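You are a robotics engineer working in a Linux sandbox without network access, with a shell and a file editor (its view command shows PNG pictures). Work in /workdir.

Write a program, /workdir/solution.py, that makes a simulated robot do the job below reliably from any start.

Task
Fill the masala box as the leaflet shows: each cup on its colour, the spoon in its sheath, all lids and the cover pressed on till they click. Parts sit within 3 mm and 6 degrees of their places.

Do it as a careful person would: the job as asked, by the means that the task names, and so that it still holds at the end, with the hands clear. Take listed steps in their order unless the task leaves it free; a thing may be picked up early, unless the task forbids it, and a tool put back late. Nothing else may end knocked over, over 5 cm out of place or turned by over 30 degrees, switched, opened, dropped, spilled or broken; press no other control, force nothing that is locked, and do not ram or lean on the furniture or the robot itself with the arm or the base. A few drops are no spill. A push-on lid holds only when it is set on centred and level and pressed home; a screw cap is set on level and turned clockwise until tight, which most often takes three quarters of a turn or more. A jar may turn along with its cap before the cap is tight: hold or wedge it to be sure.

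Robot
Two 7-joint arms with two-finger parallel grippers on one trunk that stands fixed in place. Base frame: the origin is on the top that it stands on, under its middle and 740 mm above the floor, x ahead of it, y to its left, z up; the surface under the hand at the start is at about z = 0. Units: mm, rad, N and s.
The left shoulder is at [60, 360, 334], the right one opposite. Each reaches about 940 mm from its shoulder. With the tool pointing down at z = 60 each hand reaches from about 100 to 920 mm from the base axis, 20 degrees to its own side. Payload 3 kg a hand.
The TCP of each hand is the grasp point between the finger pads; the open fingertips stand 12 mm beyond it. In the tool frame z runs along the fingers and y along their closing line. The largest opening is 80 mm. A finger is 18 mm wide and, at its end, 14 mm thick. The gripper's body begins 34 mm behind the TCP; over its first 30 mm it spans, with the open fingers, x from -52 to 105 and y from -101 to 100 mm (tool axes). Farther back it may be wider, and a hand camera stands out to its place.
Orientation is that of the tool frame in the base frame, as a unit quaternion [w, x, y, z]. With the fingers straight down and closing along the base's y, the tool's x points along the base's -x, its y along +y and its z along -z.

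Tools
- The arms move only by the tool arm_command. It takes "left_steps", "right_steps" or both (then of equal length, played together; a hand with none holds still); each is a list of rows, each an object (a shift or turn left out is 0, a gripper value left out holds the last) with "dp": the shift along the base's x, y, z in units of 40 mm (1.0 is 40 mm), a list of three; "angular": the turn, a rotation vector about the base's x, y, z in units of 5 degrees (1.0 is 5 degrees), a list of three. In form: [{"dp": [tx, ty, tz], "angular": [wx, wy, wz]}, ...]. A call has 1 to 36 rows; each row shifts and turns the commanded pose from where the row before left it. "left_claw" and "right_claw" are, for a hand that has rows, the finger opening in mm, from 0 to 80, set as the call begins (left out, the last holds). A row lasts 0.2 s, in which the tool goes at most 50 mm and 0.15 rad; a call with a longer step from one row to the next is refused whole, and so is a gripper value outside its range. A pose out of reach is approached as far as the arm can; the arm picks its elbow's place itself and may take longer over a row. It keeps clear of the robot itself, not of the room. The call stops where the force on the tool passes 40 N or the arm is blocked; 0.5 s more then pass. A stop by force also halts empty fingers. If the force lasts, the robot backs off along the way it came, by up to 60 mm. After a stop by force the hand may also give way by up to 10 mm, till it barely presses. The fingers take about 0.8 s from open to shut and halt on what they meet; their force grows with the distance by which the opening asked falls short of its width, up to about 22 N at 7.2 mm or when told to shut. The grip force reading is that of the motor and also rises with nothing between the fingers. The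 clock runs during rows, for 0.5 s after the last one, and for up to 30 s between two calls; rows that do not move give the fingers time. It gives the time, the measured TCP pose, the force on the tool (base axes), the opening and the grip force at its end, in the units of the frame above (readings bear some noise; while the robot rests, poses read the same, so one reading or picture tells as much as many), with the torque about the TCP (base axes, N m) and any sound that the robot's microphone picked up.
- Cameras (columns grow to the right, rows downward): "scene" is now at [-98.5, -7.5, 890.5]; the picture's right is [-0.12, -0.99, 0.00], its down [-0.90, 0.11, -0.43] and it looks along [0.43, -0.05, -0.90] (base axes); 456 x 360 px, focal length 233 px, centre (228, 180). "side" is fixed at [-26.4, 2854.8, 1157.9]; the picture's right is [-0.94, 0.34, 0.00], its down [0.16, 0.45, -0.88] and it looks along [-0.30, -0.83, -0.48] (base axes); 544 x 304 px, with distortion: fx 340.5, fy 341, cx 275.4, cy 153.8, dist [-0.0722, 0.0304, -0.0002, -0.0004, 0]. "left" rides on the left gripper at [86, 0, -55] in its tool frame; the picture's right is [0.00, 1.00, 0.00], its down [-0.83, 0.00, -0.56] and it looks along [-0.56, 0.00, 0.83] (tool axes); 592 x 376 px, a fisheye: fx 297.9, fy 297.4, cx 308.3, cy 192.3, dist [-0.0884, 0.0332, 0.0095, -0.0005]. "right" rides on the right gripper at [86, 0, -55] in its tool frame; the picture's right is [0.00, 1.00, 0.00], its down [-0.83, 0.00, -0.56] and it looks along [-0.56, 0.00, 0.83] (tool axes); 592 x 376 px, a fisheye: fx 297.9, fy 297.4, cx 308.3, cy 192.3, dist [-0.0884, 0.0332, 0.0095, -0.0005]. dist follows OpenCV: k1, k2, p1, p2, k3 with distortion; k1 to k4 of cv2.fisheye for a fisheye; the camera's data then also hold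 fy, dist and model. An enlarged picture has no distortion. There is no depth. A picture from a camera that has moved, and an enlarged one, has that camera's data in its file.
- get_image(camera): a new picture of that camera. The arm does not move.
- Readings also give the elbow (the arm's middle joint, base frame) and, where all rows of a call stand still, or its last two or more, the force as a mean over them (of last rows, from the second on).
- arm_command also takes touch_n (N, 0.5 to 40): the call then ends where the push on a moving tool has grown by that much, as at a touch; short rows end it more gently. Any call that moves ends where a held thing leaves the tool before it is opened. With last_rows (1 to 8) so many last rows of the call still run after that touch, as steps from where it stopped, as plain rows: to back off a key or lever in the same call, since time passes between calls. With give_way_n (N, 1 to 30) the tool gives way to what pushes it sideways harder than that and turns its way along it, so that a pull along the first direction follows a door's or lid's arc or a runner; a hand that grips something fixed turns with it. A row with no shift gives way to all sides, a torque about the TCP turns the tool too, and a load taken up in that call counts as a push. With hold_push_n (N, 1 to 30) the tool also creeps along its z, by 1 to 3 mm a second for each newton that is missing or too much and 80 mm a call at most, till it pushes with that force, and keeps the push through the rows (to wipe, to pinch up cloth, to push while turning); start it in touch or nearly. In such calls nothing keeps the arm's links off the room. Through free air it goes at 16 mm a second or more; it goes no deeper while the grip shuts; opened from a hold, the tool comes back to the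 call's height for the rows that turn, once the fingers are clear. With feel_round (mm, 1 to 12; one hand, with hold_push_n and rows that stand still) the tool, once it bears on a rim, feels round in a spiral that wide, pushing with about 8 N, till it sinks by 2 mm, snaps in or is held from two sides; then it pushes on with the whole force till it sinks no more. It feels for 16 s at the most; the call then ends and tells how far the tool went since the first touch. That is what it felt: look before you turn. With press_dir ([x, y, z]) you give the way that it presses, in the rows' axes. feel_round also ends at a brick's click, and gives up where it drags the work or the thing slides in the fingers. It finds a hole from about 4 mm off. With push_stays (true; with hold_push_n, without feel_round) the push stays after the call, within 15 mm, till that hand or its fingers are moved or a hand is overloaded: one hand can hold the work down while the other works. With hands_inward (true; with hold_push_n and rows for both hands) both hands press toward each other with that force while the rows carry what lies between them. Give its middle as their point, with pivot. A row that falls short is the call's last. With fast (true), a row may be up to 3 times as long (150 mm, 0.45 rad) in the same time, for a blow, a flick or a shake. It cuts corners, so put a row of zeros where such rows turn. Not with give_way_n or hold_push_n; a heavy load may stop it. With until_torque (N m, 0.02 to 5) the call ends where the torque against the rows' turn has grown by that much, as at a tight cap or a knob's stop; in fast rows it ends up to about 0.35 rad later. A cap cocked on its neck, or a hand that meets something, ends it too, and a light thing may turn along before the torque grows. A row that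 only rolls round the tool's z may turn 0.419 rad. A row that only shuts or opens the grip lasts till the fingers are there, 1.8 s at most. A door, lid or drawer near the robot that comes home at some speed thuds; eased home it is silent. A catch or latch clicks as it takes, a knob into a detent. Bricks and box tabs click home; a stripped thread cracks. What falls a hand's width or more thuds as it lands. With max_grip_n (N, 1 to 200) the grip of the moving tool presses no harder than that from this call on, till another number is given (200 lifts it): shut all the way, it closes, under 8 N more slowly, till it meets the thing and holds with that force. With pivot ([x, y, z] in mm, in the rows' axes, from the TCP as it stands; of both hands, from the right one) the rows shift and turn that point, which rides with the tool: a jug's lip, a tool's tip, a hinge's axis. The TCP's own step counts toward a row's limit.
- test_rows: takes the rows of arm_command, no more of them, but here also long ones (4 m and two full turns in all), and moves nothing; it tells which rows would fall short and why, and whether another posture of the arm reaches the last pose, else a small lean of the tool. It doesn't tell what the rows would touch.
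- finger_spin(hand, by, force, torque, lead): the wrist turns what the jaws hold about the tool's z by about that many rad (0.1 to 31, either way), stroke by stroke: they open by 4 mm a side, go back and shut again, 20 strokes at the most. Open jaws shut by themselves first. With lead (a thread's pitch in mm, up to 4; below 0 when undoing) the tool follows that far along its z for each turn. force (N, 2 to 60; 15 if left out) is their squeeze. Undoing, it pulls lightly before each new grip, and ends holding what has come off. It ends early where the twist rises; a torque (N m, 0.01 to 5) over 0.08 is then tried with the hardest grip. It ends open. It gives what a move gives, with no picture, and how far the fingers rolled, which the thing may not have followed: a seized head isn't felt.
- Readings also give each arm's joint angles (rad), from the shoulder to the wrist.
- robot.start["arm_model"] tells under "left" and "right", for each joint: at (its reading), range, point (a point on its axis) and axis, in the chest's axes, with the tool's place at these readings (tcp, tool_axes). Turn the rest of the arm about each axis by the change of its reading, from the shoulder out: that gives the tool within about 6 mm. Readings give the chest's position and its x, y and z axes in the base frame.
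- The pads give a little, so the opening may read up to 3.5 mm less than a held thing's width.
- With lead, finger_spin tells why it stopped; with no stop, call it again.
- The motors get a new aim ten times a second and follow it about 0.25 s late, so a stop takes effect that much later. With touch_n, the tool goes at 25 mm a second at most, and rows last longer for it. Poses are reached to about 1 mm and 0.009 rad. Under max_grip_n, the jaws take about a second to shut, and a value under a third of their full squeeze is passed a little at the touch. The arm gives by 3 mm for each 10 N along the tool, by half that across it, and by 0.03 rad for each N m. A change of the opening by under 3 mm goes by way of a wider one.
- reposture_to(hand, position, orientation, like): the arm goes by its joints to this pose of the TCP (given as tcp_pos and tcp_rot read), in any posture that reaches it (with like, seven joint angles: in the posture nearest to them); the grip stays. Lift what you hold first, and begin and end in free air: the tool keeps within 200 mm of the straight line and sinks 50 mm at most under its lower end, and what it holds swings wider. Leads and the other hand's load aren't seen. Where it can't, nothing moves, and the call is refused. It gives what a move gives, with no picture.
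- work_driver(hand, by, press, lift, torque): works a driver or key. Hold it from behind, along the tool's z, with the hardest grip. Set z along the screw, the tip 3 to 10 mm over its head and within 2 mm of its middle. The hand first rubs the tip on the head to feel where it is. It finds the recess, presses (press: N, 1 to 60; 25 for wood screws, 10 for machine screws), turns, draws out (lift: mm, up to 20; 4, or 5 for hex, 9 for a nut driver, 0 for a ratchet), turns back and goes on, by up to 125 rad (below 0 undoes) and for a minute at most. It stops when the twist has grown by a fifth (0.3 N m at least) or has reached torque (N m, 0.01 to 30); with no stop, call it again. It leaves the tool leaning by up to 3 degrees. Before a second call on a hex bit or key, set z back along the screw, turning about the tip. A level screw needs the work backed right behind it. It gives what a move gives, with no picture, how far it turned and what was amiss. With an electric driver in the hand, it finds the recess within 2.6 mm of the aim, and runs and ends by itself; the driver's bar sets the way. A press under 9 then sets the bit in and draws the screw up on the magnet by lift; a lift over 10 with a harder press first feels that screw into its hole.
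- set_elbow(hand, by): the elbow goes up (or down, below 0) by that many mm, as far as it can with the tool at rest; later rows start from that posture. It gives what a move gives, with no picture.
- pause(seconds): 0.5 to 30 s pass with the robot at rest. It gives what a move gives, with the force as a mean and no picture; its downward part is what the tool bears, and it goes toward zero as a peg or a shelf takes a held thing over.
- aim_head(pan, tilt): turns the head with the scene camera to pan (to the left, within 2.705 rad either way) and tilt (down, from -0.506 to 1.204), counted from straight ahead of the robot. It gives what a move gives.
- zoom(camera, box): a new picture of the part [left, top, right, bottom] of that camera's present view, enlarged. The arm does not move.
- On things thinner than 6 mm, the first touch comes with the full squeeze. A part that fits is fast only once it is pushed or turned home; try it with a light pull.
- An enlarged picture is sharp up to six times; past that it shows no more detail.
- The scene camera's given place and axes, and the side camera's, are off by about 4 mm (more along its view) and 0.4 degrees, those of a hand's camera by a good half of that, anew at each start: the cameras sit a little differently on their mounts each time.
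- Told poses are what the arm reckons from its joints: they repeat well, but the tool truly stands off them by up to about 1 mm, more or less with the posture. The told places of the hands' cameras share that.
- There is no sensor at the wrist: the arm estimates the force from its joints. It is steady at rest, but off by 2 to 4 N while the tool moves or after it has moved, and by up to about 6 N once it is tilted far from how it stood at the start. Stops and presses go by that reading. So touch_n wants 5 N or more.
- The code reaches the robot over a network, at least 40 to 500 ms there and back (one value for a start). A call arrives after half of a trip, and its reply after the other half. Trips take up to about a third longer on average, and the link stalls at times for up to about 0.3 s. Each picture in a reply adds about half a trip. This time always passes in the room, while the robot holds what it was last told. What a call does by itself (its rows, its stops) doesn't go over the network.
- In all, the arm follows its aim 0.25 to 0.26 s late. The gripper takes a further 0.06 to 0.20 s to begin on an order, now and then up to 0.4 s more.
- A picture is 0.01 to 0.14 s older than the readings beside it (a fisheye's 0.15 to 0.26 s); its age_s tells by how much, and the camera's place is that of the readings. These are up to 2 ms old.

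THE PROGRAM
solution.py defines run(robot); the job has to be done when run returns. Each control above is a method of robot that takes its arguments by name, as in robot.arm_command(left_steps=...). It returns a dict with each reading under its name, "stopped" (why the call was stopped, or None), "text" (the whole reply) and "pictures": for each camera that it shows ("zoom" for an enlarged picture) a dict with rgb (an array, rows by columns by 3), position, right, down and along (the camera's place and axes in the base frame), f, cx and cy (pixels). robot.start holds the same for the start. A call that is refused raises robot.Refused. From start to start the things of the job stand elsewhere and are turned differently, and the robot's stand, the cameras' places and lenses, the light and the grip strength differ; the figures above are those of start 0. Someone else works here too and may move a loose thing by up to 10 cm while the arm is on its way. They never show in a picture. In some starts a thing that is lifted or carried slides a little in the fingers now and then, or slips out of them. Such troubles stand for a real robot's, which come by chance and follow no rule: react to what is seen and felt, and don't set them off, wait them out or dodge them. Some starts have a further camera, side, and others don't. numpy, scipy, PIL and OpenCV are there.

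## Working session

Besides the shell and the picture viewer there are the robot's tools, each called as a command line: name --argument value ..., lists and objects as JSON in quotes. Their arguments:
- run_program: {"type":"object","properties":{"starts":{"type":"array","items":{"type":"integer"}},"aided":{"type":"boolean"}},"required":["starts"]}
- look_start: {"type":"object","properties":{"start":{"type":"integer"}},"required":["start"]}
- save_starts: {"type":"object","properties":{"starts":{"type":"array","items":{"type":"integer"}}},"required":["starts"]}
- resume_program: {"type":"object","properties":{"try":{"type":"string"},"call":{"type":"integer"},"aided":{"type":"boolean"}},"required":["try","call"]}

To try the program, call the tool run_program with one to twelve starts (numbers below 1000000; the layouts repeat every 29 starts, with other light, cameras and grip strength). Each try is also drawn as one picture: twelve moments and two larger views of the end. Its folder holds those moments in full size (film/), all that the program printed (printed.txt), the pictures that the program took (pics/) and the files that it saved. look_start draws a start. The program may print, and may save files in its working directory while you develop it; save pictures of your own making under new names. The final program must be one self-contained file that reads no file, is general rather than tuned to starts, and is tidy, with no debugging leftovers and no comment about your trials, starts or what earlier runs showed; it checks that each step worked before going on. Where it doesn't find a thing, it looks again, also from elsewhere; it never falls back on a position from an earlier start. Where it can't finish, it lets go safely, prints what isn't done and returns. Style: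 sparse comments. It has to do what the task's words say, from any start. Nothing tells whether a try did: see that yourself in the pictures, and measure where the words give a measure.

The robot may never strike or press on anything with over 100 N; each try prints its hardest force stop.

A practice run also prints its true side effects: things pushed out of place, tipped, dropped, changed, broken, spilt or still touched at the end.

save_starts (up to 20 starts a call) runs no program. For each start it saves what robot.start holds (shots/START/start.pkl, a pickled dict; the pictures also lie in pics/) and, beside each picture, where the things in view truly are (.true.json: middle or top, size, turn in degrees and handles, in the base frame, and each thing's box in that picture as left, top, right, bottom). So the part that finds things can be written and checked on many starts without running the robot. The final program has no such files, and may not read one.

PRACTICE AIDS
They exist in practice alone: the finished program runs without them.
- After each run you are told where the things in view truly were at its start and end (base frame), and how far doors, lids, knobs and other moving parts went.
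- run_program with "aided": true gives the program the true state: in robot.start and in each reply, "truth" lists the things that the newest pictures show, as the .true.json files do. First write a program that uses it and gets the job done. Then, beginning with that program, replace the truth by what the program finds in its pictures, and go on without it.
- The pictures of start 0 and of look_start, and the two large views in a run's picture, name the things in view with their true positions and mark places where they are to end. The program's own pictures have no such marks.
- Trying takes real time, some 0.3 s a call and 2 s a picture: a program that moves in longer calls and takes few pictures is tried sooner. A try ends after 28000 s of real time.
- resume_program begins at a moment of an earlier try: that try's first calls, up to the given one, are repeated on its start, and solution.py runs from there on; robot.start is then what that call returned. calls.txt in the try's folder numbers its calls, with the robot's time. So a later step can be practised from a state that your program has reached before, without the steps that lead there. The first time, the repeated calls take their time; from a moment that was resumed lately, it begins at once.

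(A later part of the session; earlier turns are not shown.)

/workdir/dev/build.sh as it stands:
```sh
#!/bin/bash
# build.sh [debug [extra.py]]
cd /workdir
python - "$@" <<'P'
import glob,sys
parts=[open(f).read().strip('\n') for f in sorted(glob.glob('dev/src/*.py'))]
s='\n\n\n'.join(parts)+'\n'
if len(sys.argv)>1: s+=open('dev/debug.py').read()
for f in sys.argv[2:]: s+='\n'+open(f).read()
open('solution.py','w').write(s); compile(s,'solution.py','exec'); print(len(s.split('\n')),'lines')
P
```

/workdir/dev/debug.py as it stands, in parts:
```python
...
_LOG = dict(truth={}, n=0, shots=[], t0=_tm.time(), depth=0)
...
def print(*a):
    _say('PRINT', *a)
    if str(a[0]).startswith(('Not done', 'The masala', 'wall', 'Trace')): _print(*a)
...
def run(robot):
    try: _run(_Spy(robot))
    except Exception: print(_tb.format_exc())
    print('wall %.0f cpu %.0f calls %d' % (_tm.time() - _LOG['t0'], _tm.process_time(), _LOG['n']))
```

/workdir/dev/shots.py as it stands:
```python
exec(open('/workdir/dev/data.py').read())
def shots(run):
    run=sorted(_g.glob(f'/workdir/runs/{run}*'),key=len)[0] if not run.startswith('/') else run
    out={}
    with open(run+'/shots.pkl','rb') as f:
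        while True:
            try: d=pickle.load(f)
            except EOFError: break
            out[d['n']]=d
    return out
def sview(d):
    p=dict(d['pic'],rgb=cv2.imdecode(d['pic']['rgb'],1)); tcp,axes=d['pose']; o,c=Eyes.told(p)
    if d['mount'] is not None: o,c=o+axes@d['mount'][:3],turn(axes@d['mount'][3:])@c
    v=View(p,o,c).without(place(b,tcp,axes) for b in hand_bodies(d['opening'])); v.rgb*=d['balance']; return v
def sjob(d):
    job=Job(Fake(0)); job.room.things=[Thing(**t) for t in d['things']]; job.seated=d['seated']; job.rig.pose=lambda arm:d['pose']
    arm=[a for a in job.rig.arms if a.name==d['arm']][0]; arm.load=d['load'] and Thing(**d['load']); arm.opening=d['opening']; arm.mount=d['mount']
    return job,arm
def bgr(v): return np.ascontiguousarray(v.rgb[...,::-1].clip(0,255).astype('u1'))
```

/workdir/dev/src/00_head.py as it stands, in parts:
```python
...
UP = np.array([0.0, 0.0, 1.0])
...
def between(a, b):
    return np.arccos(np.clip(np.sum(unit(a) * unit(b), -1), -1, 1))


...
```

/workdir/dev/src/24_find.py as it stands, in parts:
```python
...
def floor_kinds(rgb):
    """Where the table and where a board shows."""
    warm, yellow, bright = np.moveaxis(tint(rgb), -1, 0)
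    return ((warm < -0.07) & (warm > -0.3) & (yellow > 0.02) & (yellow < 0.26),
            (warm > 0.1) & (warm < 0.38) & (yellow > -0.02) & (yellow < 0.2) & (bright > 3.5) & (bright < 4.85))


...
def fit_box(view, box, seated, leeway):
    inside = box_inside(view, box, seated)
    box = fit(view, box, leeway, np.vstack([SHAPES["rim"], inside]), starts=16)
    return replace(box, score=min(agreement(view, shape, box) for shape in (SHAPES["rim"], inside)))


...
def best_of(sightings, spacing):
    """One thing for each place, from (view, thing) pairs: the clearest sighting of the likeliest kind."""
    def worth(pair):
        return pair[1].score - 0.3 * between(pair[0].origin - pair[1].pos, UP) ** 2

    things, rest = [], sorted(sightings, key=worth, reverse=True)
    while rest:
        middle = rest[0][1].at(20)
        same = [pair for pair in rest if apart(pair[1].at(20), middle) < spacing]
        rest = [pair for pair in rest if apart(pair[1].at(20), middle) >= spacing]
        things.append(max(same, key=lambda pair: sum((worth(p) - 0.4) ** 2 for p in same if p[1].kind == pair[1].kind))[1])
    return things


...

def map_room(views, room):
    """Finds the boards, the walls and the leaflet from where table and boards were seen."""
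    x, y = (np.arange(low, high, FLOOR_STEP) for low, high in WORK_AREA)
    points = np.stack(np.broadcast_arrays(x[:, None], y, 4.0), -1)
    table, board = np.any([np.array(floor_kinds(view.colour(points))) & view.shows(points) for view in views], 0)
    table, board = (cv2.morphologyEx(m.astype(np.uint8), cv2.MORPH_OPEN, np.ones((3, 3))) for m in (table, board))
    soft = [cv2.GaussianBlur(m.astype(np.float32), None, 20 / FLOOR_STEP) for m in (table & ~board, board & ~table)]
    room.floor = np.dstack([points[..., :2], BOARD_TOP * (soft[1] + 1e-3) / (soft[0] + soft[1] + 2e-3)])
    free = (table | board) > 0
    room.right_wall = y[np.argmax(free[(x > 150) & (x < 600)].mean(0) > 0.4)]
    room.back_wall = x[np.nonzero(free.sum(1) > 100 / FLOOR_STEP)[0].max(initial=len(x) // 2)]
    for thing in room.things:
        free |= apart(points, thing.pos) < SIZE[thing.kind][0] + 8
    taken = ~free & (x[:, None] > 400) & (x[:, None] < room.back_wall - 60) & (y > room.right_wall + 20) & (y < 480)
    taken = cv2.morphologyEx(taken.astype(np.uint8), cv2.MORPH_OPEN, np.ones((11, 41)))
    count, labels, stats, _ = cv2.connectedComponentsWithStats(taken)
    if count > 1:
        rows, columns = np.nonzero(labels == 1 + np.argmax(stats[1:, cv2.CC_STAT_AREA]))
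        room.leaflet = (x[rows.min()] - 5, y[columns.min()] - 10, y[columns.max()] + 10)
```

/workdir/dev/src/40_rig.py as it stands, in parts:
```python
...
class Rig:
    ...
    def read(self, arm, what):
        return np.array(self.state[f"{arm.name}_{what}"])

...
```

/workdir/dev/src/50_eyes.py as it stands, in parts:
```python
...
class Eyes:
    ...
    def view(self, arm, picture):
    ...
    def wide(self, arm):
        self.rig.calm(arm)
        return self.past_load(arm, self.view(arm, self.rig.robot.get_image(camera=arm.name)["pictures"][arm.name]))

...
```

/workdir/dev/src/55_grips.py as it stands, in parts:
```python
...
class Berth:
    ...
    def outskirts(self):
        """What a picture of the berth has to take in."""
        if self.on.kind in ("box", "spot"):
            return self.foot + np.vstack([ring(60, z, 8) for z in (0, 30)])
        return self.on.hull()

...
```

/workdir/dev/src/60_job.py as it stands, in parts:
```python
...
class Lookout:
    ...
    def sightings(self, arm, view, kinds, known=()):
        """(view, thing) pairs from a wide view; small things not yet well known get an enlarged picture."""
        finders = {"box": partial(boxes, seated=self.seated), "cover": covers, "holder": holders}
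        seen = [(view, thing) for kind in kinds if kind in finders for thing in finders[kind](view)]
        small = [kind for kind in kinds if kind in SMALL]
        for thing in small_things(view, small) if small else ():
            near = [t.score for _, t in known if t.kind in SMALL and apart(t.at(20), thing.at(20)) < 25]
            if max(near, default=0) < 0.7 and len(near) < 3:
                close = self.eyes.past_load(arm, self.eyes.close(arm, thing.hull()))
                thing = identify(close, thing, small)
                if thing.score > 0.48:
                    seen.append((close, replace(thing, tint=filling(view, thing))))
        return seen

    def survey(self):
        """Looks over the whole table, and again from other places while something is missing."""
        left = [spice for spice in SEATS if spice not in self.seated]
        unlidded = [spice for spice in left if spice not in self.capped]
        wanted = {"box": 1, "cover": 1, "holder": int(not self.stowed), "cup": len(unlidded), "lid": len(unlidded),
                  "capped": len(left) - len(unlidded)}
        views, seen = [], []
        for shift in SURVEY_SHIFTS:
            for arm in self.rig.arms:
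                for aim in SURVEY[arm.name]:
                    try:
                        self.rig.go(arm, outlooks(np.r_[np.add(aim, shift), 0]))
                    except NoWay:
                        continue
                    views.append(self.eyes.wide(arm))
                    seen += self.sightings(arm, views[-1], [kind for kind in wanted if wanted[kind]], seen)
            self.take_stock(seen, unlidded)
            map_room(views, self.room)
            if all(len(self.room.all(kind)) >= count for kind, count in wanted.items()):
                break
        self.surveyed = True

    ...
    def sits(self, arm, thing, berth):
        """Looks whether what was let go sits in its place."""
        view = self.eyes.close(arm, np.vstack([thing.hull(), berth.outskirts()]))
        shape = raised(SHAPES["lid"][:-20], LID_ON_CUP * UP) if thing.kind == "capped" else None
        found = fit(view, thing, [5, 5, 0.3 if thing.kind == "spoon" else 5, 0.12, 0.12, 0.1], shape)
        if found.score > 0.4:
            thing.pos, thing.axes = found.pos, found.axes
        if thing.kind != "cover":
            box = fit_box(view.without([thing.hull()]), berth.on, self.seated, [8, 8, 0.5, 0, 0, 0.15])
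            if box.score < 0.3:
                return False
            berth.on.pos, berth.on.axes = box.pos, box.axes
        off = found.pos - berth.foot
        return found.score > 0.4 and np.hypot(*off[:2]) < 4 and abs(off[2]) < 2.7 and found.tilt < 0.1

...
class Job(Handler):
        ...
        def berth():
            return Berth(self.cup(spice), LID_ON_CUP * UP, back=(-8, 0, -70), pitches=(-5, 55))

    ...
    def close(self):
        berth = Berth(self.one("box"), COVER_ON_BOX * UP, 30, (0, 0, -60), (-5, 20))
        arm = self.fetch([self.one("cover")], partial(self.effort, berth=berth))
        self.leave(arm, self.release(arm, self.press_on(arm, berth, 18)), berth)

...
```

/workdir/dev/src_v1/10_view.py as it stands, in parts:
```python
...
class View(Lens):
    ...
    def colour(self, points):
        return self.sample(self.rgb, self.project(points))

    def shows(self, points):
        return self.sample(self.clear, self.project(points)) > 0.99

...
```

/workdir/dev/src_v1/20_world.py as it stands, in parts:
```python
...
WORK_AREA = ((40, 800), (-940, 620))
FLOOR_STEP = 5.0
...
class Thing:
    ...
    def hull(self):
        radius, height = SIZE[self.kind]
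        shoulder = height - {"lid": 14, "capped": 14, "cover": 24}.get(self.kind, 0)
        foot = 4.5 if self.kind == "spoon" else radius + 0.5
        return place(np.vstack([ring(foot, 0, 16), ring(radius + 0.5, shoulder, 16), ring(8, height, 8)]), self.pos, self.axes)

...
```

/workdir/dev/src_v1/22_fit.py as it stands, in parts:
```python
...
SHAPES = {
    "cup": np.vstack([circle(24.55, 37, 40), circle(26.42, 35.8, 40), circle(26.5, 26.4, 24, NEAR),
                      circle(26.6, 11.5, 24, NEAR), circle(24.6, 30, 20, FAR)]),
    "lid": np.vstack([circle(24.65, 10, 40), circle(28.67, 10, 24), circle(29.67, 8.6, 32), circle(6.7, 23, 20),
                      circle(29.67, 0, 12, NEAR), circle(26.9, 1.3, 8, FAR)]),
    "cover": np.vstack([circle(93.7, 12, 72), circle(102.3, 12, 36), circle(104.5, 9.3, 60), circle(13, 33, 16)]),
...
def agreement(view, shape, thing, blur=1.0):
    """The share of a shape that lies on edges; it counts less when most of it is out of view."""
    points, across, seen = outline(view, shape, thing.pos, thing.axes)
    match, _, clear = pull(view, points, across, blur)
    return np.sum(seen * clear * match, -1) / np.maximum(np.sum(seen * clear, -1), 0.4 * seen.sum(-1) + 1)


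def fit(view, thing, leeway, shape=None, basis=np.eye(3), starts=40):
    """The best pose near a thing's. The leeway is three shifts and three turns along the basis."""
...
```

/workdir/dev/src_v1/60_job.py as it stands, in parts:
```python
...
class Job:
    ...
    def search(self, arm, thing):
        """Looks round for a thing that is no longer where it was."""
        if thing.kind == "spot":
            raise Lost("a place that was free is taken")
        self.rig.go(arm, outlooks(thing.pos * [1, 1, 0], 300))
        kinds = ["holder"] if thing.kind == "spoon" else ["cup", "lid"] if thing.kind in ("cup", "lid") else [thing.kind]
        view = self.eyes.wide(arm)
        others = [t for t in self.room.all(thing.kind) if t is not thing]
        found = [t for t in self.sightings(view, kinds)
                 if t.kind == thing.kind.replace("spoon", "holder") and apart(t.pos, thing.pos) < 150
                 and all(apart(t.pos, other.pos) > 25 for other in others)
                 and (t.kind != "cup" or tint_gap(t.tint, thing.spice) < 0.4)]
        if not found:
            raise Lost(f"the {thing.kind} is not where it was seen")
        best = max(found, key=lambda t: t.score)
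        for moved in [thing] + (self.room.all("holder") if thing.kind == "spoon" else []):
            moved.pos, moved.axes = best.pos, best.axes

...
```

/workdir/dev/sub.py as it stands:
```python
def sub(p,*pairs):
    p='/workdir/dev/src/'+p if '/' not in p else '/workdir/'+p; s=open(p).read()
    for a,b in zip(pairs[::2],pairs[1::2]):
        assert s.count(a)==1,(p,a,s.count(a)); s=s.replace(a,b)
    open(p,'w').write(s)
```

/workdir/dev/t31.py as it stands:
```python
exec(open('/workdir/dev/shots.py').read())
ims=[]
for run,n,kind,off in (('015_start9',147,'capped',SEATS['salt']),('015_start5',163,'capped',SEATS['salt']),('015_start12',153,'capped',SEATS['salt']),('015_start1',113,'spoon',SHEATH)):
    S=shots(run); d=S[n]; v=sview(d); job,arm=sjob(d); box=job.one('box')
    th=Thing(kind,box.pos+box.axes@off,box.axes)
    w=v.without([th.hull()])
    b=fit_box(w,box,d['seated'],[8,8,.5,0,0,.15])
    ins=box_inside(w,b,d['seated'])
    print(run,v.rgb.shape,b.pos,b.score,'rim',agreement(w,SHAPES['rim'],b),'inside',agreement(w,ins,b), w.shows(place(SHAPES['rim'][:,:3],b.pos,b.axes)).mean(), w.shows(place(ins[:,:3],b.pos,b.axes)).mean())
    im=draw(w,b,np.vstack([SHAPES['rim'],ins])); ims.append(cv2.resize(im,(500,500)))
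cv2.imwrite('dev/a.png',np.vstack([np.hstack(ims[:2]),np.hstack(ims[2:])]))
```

View /workdir/dev/a.png

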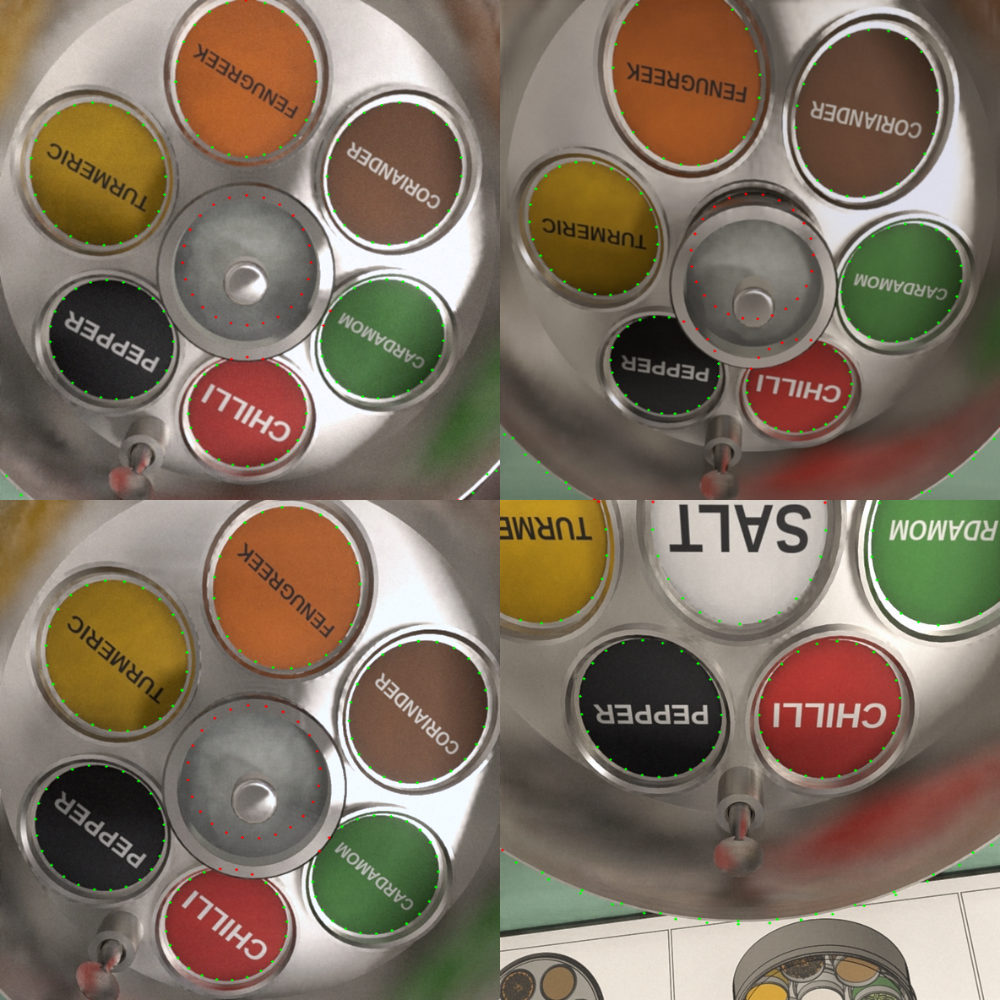

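```bash
cd /workdir; cat dev/sub.py; cat > /tmp/e1.py <<'E'
exec(open('/workdir/dev/sub.py').read())
sub('24_find.py',
'''    box = fit(view, box, leeway, np.vstack([SHAPES["rim"], inside]), starts=16)
    return replace(box, score=min(agreement(view, shape, box) for shape in (SHAPES["rim"], inside)))
''','''    box = fit(view, box, leeway, np.vstack([SHAPES["rim"], inside]), starts=16)
    return replace(box, score=min(box.score, agreement(view, inside, box)))
''',
'''from (view, thing) pairs: the clearest''','''from (camera's place, thing) pairs: the clearest''',
'''between(pair[0].origin - pair[1].pos, UP)''','''between(pair[0] - pair[1].pos, UP)''',
'''def map_room(views, room):
    """Finds the boards, the walls and the leaflet from where table and boards were seen."""
    x, y = (np.arange(low, high, FLOOR_STEP) for low, high in WORK_AREA)
    points = np.stack(np.broadcast_arrays(x[:, None], y, 4.0), -1)
    table, board = np.any([np.array(floor_kinds(view.colour(points))) & view.shows(points) for view in views], 0)
    table, board = (cv2.morphologyEx(m.astype(np.uint8), cv2.MORPH_OPEN, np.ones((3, 3))) for m in (table, board))
''','''def floor_grid():
    x, y = (np.arange(low, high, FLOOR_STEP) for low, high in WORK_AREA)
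    return np.stack(np.broadcast_arrays(x[:, None], y, 4.0), -1)


def floor_seen(view):
    return np.array(floor_kinds(view.colour(floor_grid()))) & view.shows(floor_grid())


def map_room(floor, room):
    """Finds the boards, the walls and the leaflet from where table and boards were seen."""
    points = floor_grid()
    x, y = points[:, 0, 0], points[0, :, 1]
    table, board = (cv2.morphologyEx(m.astype(np.uint8), cv2.MORPH_OPEN, np.ones((3, 3))) for m in floor)
''')
sub('60_job.py',
'''"""(view, thing) pairs from a wide view;''','''"""(camera's place, thing) pairs from a wide view;''',
'''seen = [(view, thing) for kind''','''seen = [(view.origin, thing) for kind''',
'''seen.append((close, replace''','''seen.append((close.origin, replace''',
'''        views, seen = [], []
''','''        floor, seen = False, []
''',
'''                    views.append(self.eyes.wide(arm))
                    seen += self.sightings(arm, views[-1], [kind for kind in wanted if wanted[kind]], seen)
''','''                    view = self.eyes.wide(arm)
                    floor = floor | floor_seen(view)
                    seen += self.sightings(arm, view, [kind for kind in wanted if wanted[kind]], seen)
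''',
'''map_room(views, self.room)''','''map_room(floor, self.room)''',
'''        view = self.eyes.close(arm, np.vstack([thing.hull(), berth.outskirts()]))
        shape = raised''','''        view = self.eyes.close(arm, np.vstack([thing.hull(), berth.on.hull()]))
        shape = raised''')
E
python /tmp/e1.py; grep -n "exact\|true" runs/014_start*/log.txt | head -0; grep -l SLIP runs/014_start*/log.txt; grep -n "slipped" runs/01[34]_start*/log.txt | cut -c1-200
```

```text
def sub(p,*pairs):
    p='/workdir/dev/src/'+p if '/' not in p else '/workdir/'+p; s=open(p).read()
    for a,b in zip(pairs[::2],pairs[1::2]):
        assert s.count(a)==1,(p,a,s.count(a)); s=s.replace(a,b)
    open(p,'w').write(s)
runs/014_start22/log.txt:243:[390 656] PRINT fenugreek cup capped and seated: the capped slipped out of the left hand
runs/014_start22/log.txt:324:[548 946] PRINT cover pressed on: the cover slipped out of the right hand
runs/014_start4/log.txt:239:[407 697] PRINT coriander cup capped and seated: the capped slipped out of the left hand
```

```bash
cd /workdir; python - <<'E'
exec(open('/workdir/dev/sub.py').read())
sub('dev/debug.py',"""print('wall %.0f cpu %.0f calls %d' % (_tm.time() - _LOG['t0'], _tm.process_time(), _LOG['n']))""",
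"""print('wall %.0f cpu %.0f calls %d rss %d' % (_tm.time() - _LOG['t0'], _tm.process_time(), _LOG['n'], __import__('resource').getrusage(0).ru_maxrss / 1024))""")
E
python dev/t31.py; dev/build.sh debug; rm -rf runs/015_start{10,14,27,3,6,8,2,13}
```

```text
015_start9 (592, 592, 3) [ 381.7  -124.18    0.68] 0.7911739466389888 rim 0.052708103690816244 inside 0.8029261956527814 0.046296296296296294 0.8214285714285714
015_start5 (592, 592, 3) [ 406.36 -165.99    0.08] 0.6993515987210928 rim 0.1676508875623552 inside 0.7176650845044712 0.12962962962962962 0.7738095238095238
015_start12 (592, 592, 3) [ 400.38 -172.28    0.59] 0.8001630194974176 rim 0.0 inside 0.8001630194974176 0.0 0.8273809523809523
015_start1 (592, 592, 3) [ 399.5  -150.     -0.08] 0.5778960813851496 rim 0.2686327388253666 inside 0.6627730986695 0.25925925925925924 0.4642857142857143
1711 lines
```

run_program --starts '[1,2,3,9,14,27,5,6,8,10]' --aided true

```text
start 1: the program ran to its end; ended at 747 s after 540 calls; force stops 0; side effects: none; picture: runs/016_start1/film.png
truly, at the start (base frame, mm): masala box middle [399.0, -150.0, 33.0], turned -101.0 degrees; salt cup middle [578.0, 185.0, 19.0], turned 142.0 degrees; turmeric cup middle [186.0, -54.0, 19.0], turned -1.0 degrees; pepper cup middle [363.0, 130.0, 31.0], turned 171.0 degrees; chilli cup middle [195.0, 23.0, 25.0], turned 81.0 degrees; cardamom cup middle [480.0, 286.0, 31.0], turned 14.0 degrees; coriander cup middle [173.0, 248.0, 19.0], turned 31.0 degrees; fenugreek cup middle [336.0, 35.0, 31.0], turned 171.0 degrees; spice spoon middle [252.0, 45.0, 41.0], turned -90.0 degrees; cup lid middle [466.0, 188.0, 24.0], turned -159.0 degrees; cup lid middle [369.0, 349.0, 12.0], turned 55.0 degrees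; cup lid middle [332.0, 258.0, 24.0], turned -172.0 degrees; cup lid middle [218.0, 140.0, 24.0], turned -173.0 degrees; cup lid middle [221.0, -309.0, 20.0], turned -14.0 degrees; window cover middle [449.0, -546.0, 29.0], turned 54.0 degrees; masala leaflet middle [642.0, -145.0, 133.0], turned -90.0 degrees
truly, at the end (base frame, mm): masala box middle [399.0, -150.0, 33.0], turned -101.0 degrees; salt cup middle [400.0, -150.0, 23.0], turned 131.0 degrees; turmeric cup middle [387.0, -213.0, 23.0], turned -2.0 degrees; pepper cup middle [447.0, -192.0, 23.0], turned -80.0 degrees; chilli cup middle [459.0, -128.0, 23.0], turned 150.0 degrees; cardamom cup middle [411.0, -86.0, 23.0], turned -107.0 degrees; coriander cup middle [173.0, 248.0, 19.0], turned 31.0 degrees; fenugreek cup middle [336.0, 35.0, 31.0], turned 171.0 degrees; spice spoon middle [483.0, -165.0, 33.0], turned -101.0 degrees; cup lid middle [400.0, -150.0, 46.0], turned 180.0 degrees; cup lid middle [459.0, -128.0, 46.0], turned 64.0 degrees; cup lid middle [447.0, -192.0, 46.0], turned -52.0 degrees; cup lid middle [411.0, -86.0, 46.0], turned 96.0 degrees; cup lid middle [221.0, -309.0, 20.0], turned -14.0 degrees; cup lid middle [152.0, -497.0, 12.0], turned 14.0 degrees; cup lid middle [387.0, -213.0, 46.0], turned -132.0 degrees
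Not done: turmeric cup capped and seated; fenugreek cup capped and seated; coriander cup capped and seated; cover pressed on
wall 1405 cpu 140 calls 540 rss 190

start 2: the program ran to its end; ended at 626 s after 466 calls; force stops 0; side effects: none; picture: runs/016_start2/film.png
truly, at the start (base frame, mm): masala box middle [363.0, -271.0, 33.0], turned -91.0 degrees; salt cup middle [172.0, 83.0, 19.0], turned 131.0 degrees; turmeric cup middle [345.0, -81.0, 31.0], turned 165.0 degrees; pepper cup middle [355.0, 249.0, 19.0], turned 70.0 degrees; chilli cup middle [230.0, 248.0, 19.0], turned 70.0 degrees; cardamom cup middle [509.0, 76.0, 31.0], turned 138.0 degrees; coriander cup middle [465.0, 219.0, 25.0], turned 173.0 degrees; fenugreek cup middle [324.0, 101.0, 31.0], turned -180.0 degrees; cup lid middle [180.0, -42.0, 12.0], turned 65.0 degrees; cup lid middle [198.0, -173.0, 12.0], turned 163.0 degrees; cup lid middle [252.0, 155.0, 24.0], turned -90.0 degrees; cup lid middle [454.0, -20.0, 24.0], turned 8.0 degrees; cup lid middle [264.0, -499.0, 24.0], turned 99.0 degrees; cup lid middle [205.0, -291.0, 12.0], turned 158.0 degrees; cup lid middle [205.0, -637.0, 21.0], turned -26.0 degrees; window cover middle [482.0, -617.0, 29.0], turned 177.0 degrees
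truly, at the end (base frame, mm): masala box middle [363.0, -271.0, 33.0], turned -91.0 degrees; salt cup middle [363.0, -271.0, 23.0], turned -161.0 degrees; turmeric cup middle [345.0, -81.0, 31.0], turned 165.0 degrees; pepper cup middle [355.0, 249.0, 19.0], turned 70.0 degrees; chilli cup middle [230.0, 248.0, 19.0], turned 70.0 degrees; cardamom cup middle [509.0, 76.0, 31.0], turned 138.0 degrees; coriander cup middle [465.0, 219.0, 25.0], turned 173.0 degrees; fenugreek cup middle [324.0, 101.0, 31.0], turned -180.0 degrees; spice spoon middle [448.0, -272.0, 33.0], turned -89.0 degrees; cup lid middle [180.0, -42.0, 12.0], turned 65.0 degrees; cup lid middle [198.0, -173.0, 12.0], turned 163.0 degrees; cup lid middle [252.0, 155.0, 24.0], turned -90.0 degrees; cup lid middle [363.0, -271.0, 46.0], turned 55.0 degrees; cup lid middle [264.0, -499.0, 24.0], turned 99.0 degrees; cup lid middle [205.0, -291.0, 12.0], turned 158.0 degrees; cup lid middle [205.0, -637.0, 21.0], turned -26.0 degrees
Not done: salt cup capped and seated; chilli cup capped and seated; pepper cup capped and seated; cardamom cup capped and seated; turmeric cup capped and seated; fenugreek cup capped and seated; coriander cup capped and seated; cover pressed on
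wall 1250 cpu 141 calls 466 rss 191

start 3: the program ran to its end; ended at 1009 s after 595 calls; force stops 0; side effects: none; picture: runs/016_start3/film.png
truly, at the start (base frame, mm): masala box middle [349.0, -155.0, 33.0], turned -171.0 degrees; salt cup middle [387.0, 74.0, 31.0], turned 81.0 degrees; turmeric cup middle [160.0, -97.0, 19.0], turned -3.0 degrees; pepper cup middle [312.0, 320.0, 25.0], turned 24.0 degrees; chilli cup middle [441.0, 155.0, 31.0], turned -94.0 degrees; cardamom cup middle [546.0, 176.0, 25.0], turned 85.0 degrees; coriander cup middle [472.0, 270.0, 31.0], turned -35.0 degrees; fenugreek cup middle [560.0, 264.0, 19.0], turned -8.0 degrees; spice spoon middle [252.0, 45.0, 41.0], turned -90.0 degrees; cup lid middle [176.0, 37.0, 12.0], turned 159.0 degrees; cup lid middle [153.0, 233.0, 12.0], turned 175.0 degrees; cup lid middle [221.0, 345.0, 12.0], turned 52.0 degrees; cup lid middle [245.0, 204.0, 24.0], turned 84.0 degrees; cup lid middle [152.0, -261.0, 12.0], turned 176.0 degrees; cup lid middle [160.0, -550.0, 12.0], turned 28.0 degrees; cup lid middle [295.0, -616.0, 18.0], turned -83.0 degrees
truly, at the end (base frame, mm): masala box middle [348.0, -154.0, 33.0], turned -171.0 degrees; salt cup middle [347.0, -153.0, 23.0], turned 60.0 degrees; turmeric cup middle [284.0, -164.0, 23.0], turned -15.0 degrees; pepper cup middle [325.0, -213.0, 23.0], turned 174.0 degrees; chilli cup middle [388.0, -204.0, 23.0], turned -95.0 degrees; cardamom cup middle [412.0, -143.0, 23.0], turned -76.0 degrees; coriander cup middle [371.0, -94.0, 23.0], turned -126.0 degrees; fenugreek cup middle [308.0, -104.0, 23.0], turned -59.0 degrees; spice spoon middle [361.0, -238.0, 33.0], turned -172.0 degrees; cup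 lid middle [347.0, -153.0, 46.0], turned 148.0 degrees; cup lid middle [284.0, -164.0, 46.0], turned -167.0 degrees; cup lid middle [308.0, -104.0, 46.0], turned 61.0 degrees; cup lid middle [388.0, -204.0, 46.0], turned 32.0 degrees; cup lid middle [371.0, -94.0, 46.0], turned 5.0 degrees; cup lid middle [412.0, -143.0, 46.0], turned -154.0 degrees; cup lid middle [325.0, -213.0, 46.0], turned -4.0 degrees
The masala box is filled and closed.
wall 1650 cpu 112 calls 573 rss 189

start 9: the program ran to its end; ended at 583 s after 420 calls; force stops 0; side effects: none; picture: runs/016_start9/film.png
truly, at the start (base frame, mm): masala box middle [381.0, -124.0, 33.0], turned -88.0 degrees; salt cup middle [504.0, 69.0, 31.0], turned 85.0 degrees; turmeric cup middle [408.0, 55.0, 31.0], turned -90.0 degrees; pepper cup middle [487.0, 155.0, 31.0], turned -90.0 degrees; chilli cup middle [572.0, 292.0, 19.0], turned 31.0 degrees; cardamom cup middle [436.0, 257.0, 31.0], turned 76.0 degrees; coriander cup middle [573.0, 204.0, 19.0], turned -144.0 degrees; fenugreek cup middle [188.0, 38.0, 19.0], turned -170.0 degrees; cup lid middle [323.0, 50.0, 24.0], turned -3.0 degrees; cup lid middle [345.0, 355.0, 12.0], turned 127.0 degrees; cup lid middle [173.0, 288.0, 12.0], turned 121.0 degrees; cup lid middle [203.0, 139.0, 20.0], turned -109.0 degrees; cup lid middle [223.0, -271.0, 18.0], turned 91.0 degrees; window cover middle [442.0, -549.0, 29.0], turned 87.0 degrees; masala leaflet middle [651.0, -67.0, 133.0], turned -90.0 degrees; spice board middle [372.0, 155.0, 16.0], turned -90.0 degrees
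truly, at the end (base frame, mm): masala box middle [382.0, -125.0, 33.0], turned -93.0 degrees; salt cup middle [381.0, -125.0, 23.0], turned 110.0 degrees; turmeric cup middle [408.0, 55.0, 31.0], turned -90.0 degrees; pepper cup middle [487.0, 155.0, 31.0], turned -90.0 degrees; chilli cup middle [572.0, 292.0, 19.0], turned 31.0 degrees; cardamom cup middle [436.0, 257.0, 31.0], turned 76.0 degrees; coriander cup middle [573.0, 204.0, 19.0], turned -144.0 degrees; fenugreek cup middle [188.0, 38.0, 19.0], turned -170.0 degrees; spice spoon middle [467.0, -129.0, 33.0], turned -95.0 degrees; cup lid middle [323.0, 50.0, 24.0], turned -3.0 degrees; cup lid middle [381.0, -125.0, 46.0], turned 170.0 degrees; cup lid middle [173.0, 288.0, 12.0], turned 121.0 degrees; cup lid middle [203.0, 139.0, 20.0], turned -109.0 degrees; cup lid middle [171.0, -543.0, 12.0], turned 90.0 degrees; cup lid middle [207.0, -461.0, 22.0], turned 85.0 degrees; cup lid middle [223.0, -271.0, 18.0], turned 91.0 degrees
Not done: salt cup capped and seated; chilli cup capped and seated; pepper cup capped and seated; cardamom cup capped and seated; turmeric cup capped and seated; fenugreek cup capped and seated; coriander cup capped and seated; cover pressed on
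wall 1213 cpu 133 calls 420 rss 188

start 14: the program ran to its end; ended at 747 s after 556 calls; force stops 0; side effects: none; picture: runs/016_start14/film.png
truly, at the start (base frame, mm): masala box middle [377.0, -273.0, 33.0], turned -84.0 degrees; salt cup middle [410.0, 44.0, 31.0], turned 80.0 degrees; turmeric cup middle [170.0, -115.0, 19.0], turned 83.0 degrees; pepper cup middle [349.0, -99.0, 28.0], turned 147.0 degrees; chilli cup middle [283.0, 244.0, 19.0], turned -41.0 degrees; cardamom cup middle [489.0, -83.0, 31.0], turned -117.0 degrees; coriander cup middle [483.0, 138.0, 31.0], turned 135.0 degrees; fenugreek cup middle [545.0, 226.0, 19.0], turned 156.0 degrees; spice spoon middle [252.0, -55.0, 41.0], turned -90.0 degrees; cup lid middle [377.0, 151.0, 24.0], turned -71.0 degrees; cup lid middle [413.0, 240.0, 12.0], turned 170.0 degrees; cup lid middle [259.0, 136.0, 24.0], turned -145.0 degrees; cup lid middle [157.0, 179.0, 12.0], turned -60.0 degrees; cup lid middle [155.0, -454.0, 12.0], turned 92.0 degrees; cup lid middle [191.0, -354.0, 12.0], turned -29.0 degrees; cup lid middle [263.0, -740.0, 12.0], turned 94.0 degrees
truly, at the end (base frame, mm): masala box middle [377.0, -272.0, 33.0], turned -84.0 degrees; salt cup middle [377.0, -272.0, 23.0], turned 115.0 degrees; turmeric cup middle [384.0, -336.0, 23.0], turned -122.0 degrees; pepper cup middle [435.0, -298.0, 23.0], turned 180.0 degrees; chilli cup middle [430.0, -235.0, 23.0], turned -35.0 degrees; cardamom cup middle [371.0, -208.0, 23.0], turned -60.0 degrees; coriander cup middle [483.0, 138.0, 31.0], turned 135.0 degrees; fenugreek cup middle [545.0, 226.0, 19.0], turned 156.0 degrees; spice spoon middle [462.0, -264.0, 33.0], turned -85.0 degrees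; cup lid middle [430.0, -235.0, 46.0], turned -85.0 degrees; cup lid middle [377.0, -272.0, 46.0], turned -174.0 degrees; cup lid middle [435.0, -298.0, 46.0], turned 81.0 degrees; cup lid middle [384.0, -336.0, 46.0], turned 15.0 degrees; cup lid middle [155.0, -454.0, 12.0], turned 92.0 degrees; cup lid middle [191.0, -354.0, 12.0], turned -29.0 degrees; cup lid middle [371.0, -208.0, 46.0], turned 160.0 degrees
Not done: turmeric cup capped and seated; fenugreek cup capped and seated; coriander cup capped and seated; cover pressed on
wall 1437 cpu 140 calls 555 rss 190

start 27: the program ran to its end; ended at 682 s after 386 calls; force stops 0; side effects: none; picture: runs/016_start27/film.png
truly, at the start (base frame, mm): masala box middle [326.0, -191.0, 33.0], turned -93.0 degrees; salt cup middle [354.0, 64.0, 31.0], turned -4.0 degrees; turmeric cup middle [113.0, 42.0, 19.0], turned 68.0 degrees; pepper cup middle [269.0, 267.0, 26.0], turned -74.0 degrees; chilli cup middle [522.0, 113.0, 19.0], turned 12.0 degrees; cardamom cup middle [262.0, 5.0, 31.0], turned 53.0 degrees; coriander cup middle [120.0, 152.0, 19.0], turned -102.0 degrees; fenugreek cup middle [131.0, -117.0, 19.0], turned -32.0 degrees; cup lid middle [357.0, 287.0, 12.0], turned -20.0 degrees; cup lid middle [508.0, 253.0, 12.0], turned -6.0 degrees; cup lid middle [180.0, 232.0, 23.0], turned -9.0 degrees; cup lid middle [275.0, 111.0, 24.0], turned -3.0 degrees; cup lid middle [147.0, -254.0, 12.0], turned -49.0 degrees; cup lid middle [383.0, -388.0, 24.0], turned 101.0 degrees; window cover middle [366.0, -589.0, 30.0], turned 165.0 degrees; masala leaflet middle [592.0, -195.0, 133.0], turned -90.0 degrees
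truly, at the end (base frame, mm): masala box middle [326.0, -191.0, 33.0], turned -93.0 degrees; salt cup middle [326.0, -190.0, 23.0], turned 2.0 degrees; turmeric cup middle [322.0, -255.0, 23.0], turned 15.0 degrees; pepper cup middle [380.0, -226.0, 23.0], turned -78.0 degrees; chilli cup middle [383.0, -162.0, 23.0], turned 69.0 degrees; cardamom cup middle [330.0, -127.0, 23.0], turned 10.0 degrees; coriander cup middle [120.0, 152.0, 19.0], turned -102.0 degrees; fenugreek cup middle [270.0, -220.0, 23.0], turned -5.0 degrees; spice spoon middle [411.0, -195.0, 33.0], turned -93.0 degrees; cup lid middle [330.0, -127.0, 46.0], turned -103.0 degrees; cup lid middle [326.0, -190.0, 46.0], turned 20.0 degrees; cup lid middle [322.0, -255.0, 46.0], turned -43.0 degrees; cup lid middle [380.0, -226.0, 46.0], turned -67.0 degrees; cup lid middle [270.0, -220.0, 46.0], turned 28.0 degrees; cup lid middle [195.0, -490.0, 24.0], turned -3.0 degrees; cup lid middle [383.0, -162.0, 46.0], turned 178.0 degrees
Not done: coriander cup capped and seated; cover pressed on
wall 1127 cpu 66 calls 386 rss 190

start 5: the program ran to its end; ended at 724 s after 479 calls; force stops 0; side effects: none; picture: runs/016_start5/film.png
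truly, at the start (base frame, mm): masala box middle [407.0, -167.0, 33.0], turned -95.0 degrees; salt cup middle [556.0, 155.0, 19.0], turned 91.0 degrees; turmeric cup middle [205.0, -158.0, 19.0], turned 2.0 degrees; pepper cup middle [483.0, 111.0, 31.0], turned -99.0 degrees; chilli cup middle [253.0, 215.0, 31.0], turned 74.0 degrees; cardamom cup middle [443.0, 341.0, 19.0], turned 20.0 degrees; coriander cup middle [289.0, 346.0, 19.0], turned -53.0 degrees; fenugreek cup middle [358.0, 132.0, 31.0], turned -115.0 degrees; cup lid middle [398.0, 243.0, 24.0], turned -146.0 degrees; cup lid middle [166.0, 184.0, 12.0], turned 97.0 degrees; cup lid middle [180.0, -49.0, 12.0], turned 21.0 degrees; cup lid middle [506.0, 242.0, 24.0], turned -18.0 degrees; cup lid middle [183.0, -245.0, 12.0], turned 136.0 degrees; cup lid middle [305.0, -607.0, 20.0], turned -32.0 degrees; window cover middle [418.0, -445.0, 30.0], turned -90.0 degrees; masala leaflet middle [646.0, -146.0, 133.0], turned -89.0 degrees
truly, at the end (base frame, mm): masala box middle [408.0, -167.0, 33.0], turned -99.0 degrees; salt cup middle [407.0, -167.0, 23.0], turned 88.0 degrees; turmeric cup middle [398.0, -230.0, 23.0], turned -7.0 degrees; pepper cup middle [458.0, -207.0, 23.0], turned 72.0 degrees; chilli cup middle [468.0, -144.0, 23.0], turned -6.0 degrees; cardamom cup middle [418.0, -103.0, 23.0], turned 112.0 degrees; coriander cup middle [358.0, -126.0, 23.0], turned -23.0 degrees; fenugreek cup middle [348.0, -189.0, 23.0], turned -94.0 degrees; spice spoon middle [492.0, -180.0, 33.0], turned -99.0 degrees; cup lid middle [468.0, -144.0, 46.0], turned -168.0 degrees; cup lid middle [348.0, -189.0, 46.0], turned 117.0 degrees; cup lid middle [458.0, -207.0, 46.0], turned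 -138.0 degrees; cup lid middle [407.0, -167.0, 46.0], turned -22.0 degrees; cup lid middle [398.0, -230.0, 46.0], turned 136.0 degrees; cup lid middle [358.0, -126.0, 46.0], turned -75.0 degrees; cup lid middle [418.0, -103.0, 46.0], turned 97.0 degrees
The masala box is filled and closed.
wall 1320 cpu 78 calls 476 rss 188

start 6: the program ran to its end; ended at 1100 s after 626 calls; force stops 0; side effects: none; picture: runs/016_start6/film.png
truly, at the start (base frame, mm): masala box middle [372.0, -245.0, 33.0], turned -90.0 degrees; salt cup middle [582.0, 38.0, 19.0], turned -112.0 degrees; turmeric cup middle [425.0, 248.0, 19.0], turned 13.0 degrees; pepper cup middle [494.0, -87.0, 31.0], turned -3.0 degrees; chilli cup middle [366.0, 122.0, 31.0], turned -179.0 degrees; cardamom cup middle [545.0, 153.0, 25.0], turned -6.0 degrees; coriander cup middle [329.0, 218.0, 25.0], turned 96.0 degrees; fenugreek cup middle [220.0, -245.0, 19.0], turned -55.0 degrees; cup lid middle [174.0, -61.0, 12.0], turned 29.0 degrees; cup lid middle [388.0, -78.0, 24.0], turned 4.0 degrees; cup lid middle [246.0, 197.0, 24.0], turned 25.0 degrees; cup lid middle [402.0, 35.0, 24.0], turned 31.0 degrees; cup lid middle [239.0, -403.0, 22.0], turned -37.0 degrees; cup lid middle [238.0, -580.0, 24.0], turned 27.0 degrees; cup lid middle [173.0, -678.0, 12.0], turned 102.0 degrees; window cover middle [502.0, -592.0, 30.0], turned -7.0 degrees
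truly, at the end (base frame, mm): masala box middle [372.0, -245.0, 33.0], turned -94.0 degrees; salt cup middle [371.0, -244.0, 23.0], turned -124.0 degrees; turmeric cup middle [368.0, -309.0, 23.0], turned 100.0 degrees; pepper cup middle [426.0, -281.0, 23.0], turned -177.0 degrees; chilli cup middle [429.0, -217.0, 23.0], turned 68.0 degrees; cardamom cup middle [376.0, -180.0, 23.0], turned -89.0 degrees; coriander cup middle [329.0, 218.0, 25.0], turned 96.0 degrees; fenugreek cup middle [315.0, -274.0, 23.0], turned -49.0 degrees; spice spoon middle [457.0, -251.0, 33.0], turned -94.0 degrees; cup lid middle [426.0, -281.0, 46.0], turned -115.0 degrees; cup lid middle [371.0, -244.0, 46.0], turned -2.0 degrees; cup lid middle [376.0, -180.0, 46.0], turned -39.0 degrees; cup lid middle [429.0, -217.0, 46.0], turned -20.0 degrees; cup lid middle [315.0, -274.0, 46.0], turned -1.0 degrees; cup lid middle [238.0, -580.0, 24.0], turned 27.0 degrees; cup lid middle [368.0, -309.0, 46.0], turned -122.0 degrees
Not done: fenugreek cup capped and seated; coriander cup capped and seated; cover pressed on
wall 1756 cpu 152 calls 623 rss 191

start 8: the program ran to its end; ended at 563 s after 392 calls; force stops 0; side effects: none; picture: runs/016_start8/film.png
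truly, at the start (base frame, mm): masala box middle [391.0, -175.0, 33.0], turned -96.0 degrees; salt cup middle [496.0, -5.0, 26.0], turned -8.0 degrees; turmeric cup middle [391.0, 87.0, 31.0], turned 76.0 degrees; pepper cup middle [586.0, 168.0, 19.0], turned -110.0 degrees; chilli cup middle [160.0, 127.0, 19.0], turned -23.0 degrees; cardamom cup middle [521.0, 251.0, 31.0], turned 4.0 degrees; coriander cup middle [171.0, 225.0, 19.0], turned 152.0 degrees; fenugreek cup middle [174.0, 34.0, 19.0], turned 96.0 degrees; spice spoon middle [252.0, 45.0, 41.0], turned -90.0 degrees; cup lid middle [377.0, 211.0, 24.0], turned -113.0 degrees; cup lid middle [493.0, 343.0, 12.0], turned 88.0 degrees; cup lid middle [218.0, -79.0, 12.0], turned -151.0 degrees; cup lid middle [242.0, 330.0, 12.0], turned 25.0 degrees; cup lid middle [171.0, -178.0, 12.0], turned 92.0 degrees; cup lid middle [443.0, -345.0, 24.0], turned -65.0 degrees; window cover middle [431.0, -564.0, 30.0], turned -68.0 degrees
truly, at the end (base frame, mm): masala box middle [394.0, -175.0, 33.0], turned -100.0 degrees; salt cup middle [395.0, -175.0, 23.0], turned -25.0 degrees; turmeric cup middle [383.0, -237.0, 23.0], turned 107.0 degrees; pepper cup middle [443.0, -217.0, 23.0], turned 120.0 degrees; chilli cup middle [455.0, -153.0, 23.0], turned -23.0 degrees; cardamom cup middle [405.0, -112.0, 23.0], turned 43.0 degrees; coriander cup middle [346.0, -134.0, 23.0], turned -178.0 degrees; fenugreek cup middle [334.0, -196.0, 23.0], turned 86.0 degrees; spice spoon middle [478.0, -190.0, 33.0], turned -101.0 degrees; cup lid middle [455.0, -153.0, 46.0], turned -153.0 degrees; cup lid middle [443.0, -217.0, 46.0], turned -82.0 degrees; cup lid middle [395.0, -175.0, 46.0], turned -129.0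 degrees; cup lid middle [346.0, -134.0, 46.0], turned 45.0 degrees; cup lid middle [405.0, -112.0, 46.0], turned -88.0 degrees; cup lid middle [383.0, -237.0, 46.0], turned 65.0 degrees; cup lid middle [334.0, -196.0, 46.0], turned 92.0 degrees
The masala box is filled and closed.
wall 1076 cpu 54 calls 391 rss 193

start 10: the program ran to its end; ended at 706 s after 405 calls; force stops 0; side effects: none; picture: runs/016_start10/film.png
truly, at the start (base frame, mm): masala box middle [372.0, -245.0, 33.0], turned -90.0 degrees; salt cup middle [484.0, -105.0, 26.0], turned 170.0 degrees; turmeric cup middle [318.0, 236.0, 19.0], turned -7.0 degrees; pepper cup middle [527.0, 235.0, 19.0], turned -14.0 degrees; chilli cup middle [486.0, 65.0, 31.0], turned -120.0 degrees; cardamom cup middle [587.0, 143.0, 19.0], turned -174.0 degrees; coriander cup middle [330.0, 138.0, 31.0], turned 159.0 degrees; fenugreek cup middle [390.0, 236.0, 19.0], turned 6.0 degrees; spice spoon middle [252.0, -55.0, 41.0], turned -90.0 degrees; cup lid middle [333.0, -67.0, 24.0], turned 92.0 degrees; cup lid middle [161.0, 185.0, 12.0], turned 102.0 degrees; cup lid middle [166.0, 71.0, 12.0], turned -63.0 degrees; cup lid middle [384.0, 19.0, 24.0], turned 52.0 degrees; cup lid middle [188.0, -328.0, 12.0], turned -139.0 degrees; cup lid middle [155.0, -637.0, 12.0], turned 42.0 degrees; cup lid middle [302.0, -728.0, 12.0], turned 167.0 degrees
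truly, at the end (base frame, mm): masala box middle [372.0, -245.0, 33.0], turned -90.0 degrees; salt cup middle [372.0, -245.0, 23.0], turned 169.0 degrees; turmeric cup middle [373.0, -309.0, 23.0], turned 122.0 degrees; pepper cup middle [428.0, -277.0, 23.0], turned -34.0 degrees; chilli cup middle [429.0, -213.0, 23.0], turned -119.0 degrees; cardamom cup middle [373.0, -181.0, 23.0], turned 116.0 degrees; coriander cup middle [317.0, -213.0, 23.0], turned -150.0 degrees; fenugreek cup middle [317.0, -278.0, 23.0], turned 56.0 degrees; spice spoon middle [458.0, -245.0, 33.0], turned -90.0 degrees; cup lid middle [372.0, -245.0, 46.0], turned 152.0 degrees; cup lid middle [373.0, -309.0, 46.0], turned -155.0 degrees; cup lid middle [373.0, -181.0, 46.0], turned -122.0 degrees; cup lid middle [428.0, -213.0, 46.0], turned 53.0 degrees; cup lid middle [317.0, -213.0, 46.0], turned -128.0 degrees; cup lid middle [317.0, -278.0, 46.0], turned 145.0 degrees; cup lid middle [428.0, -277.0, 46.0], turned 161.0 degrees
The masala box is filled and closed.
wall 1217 cpu 55 calls 405 rss 189
```

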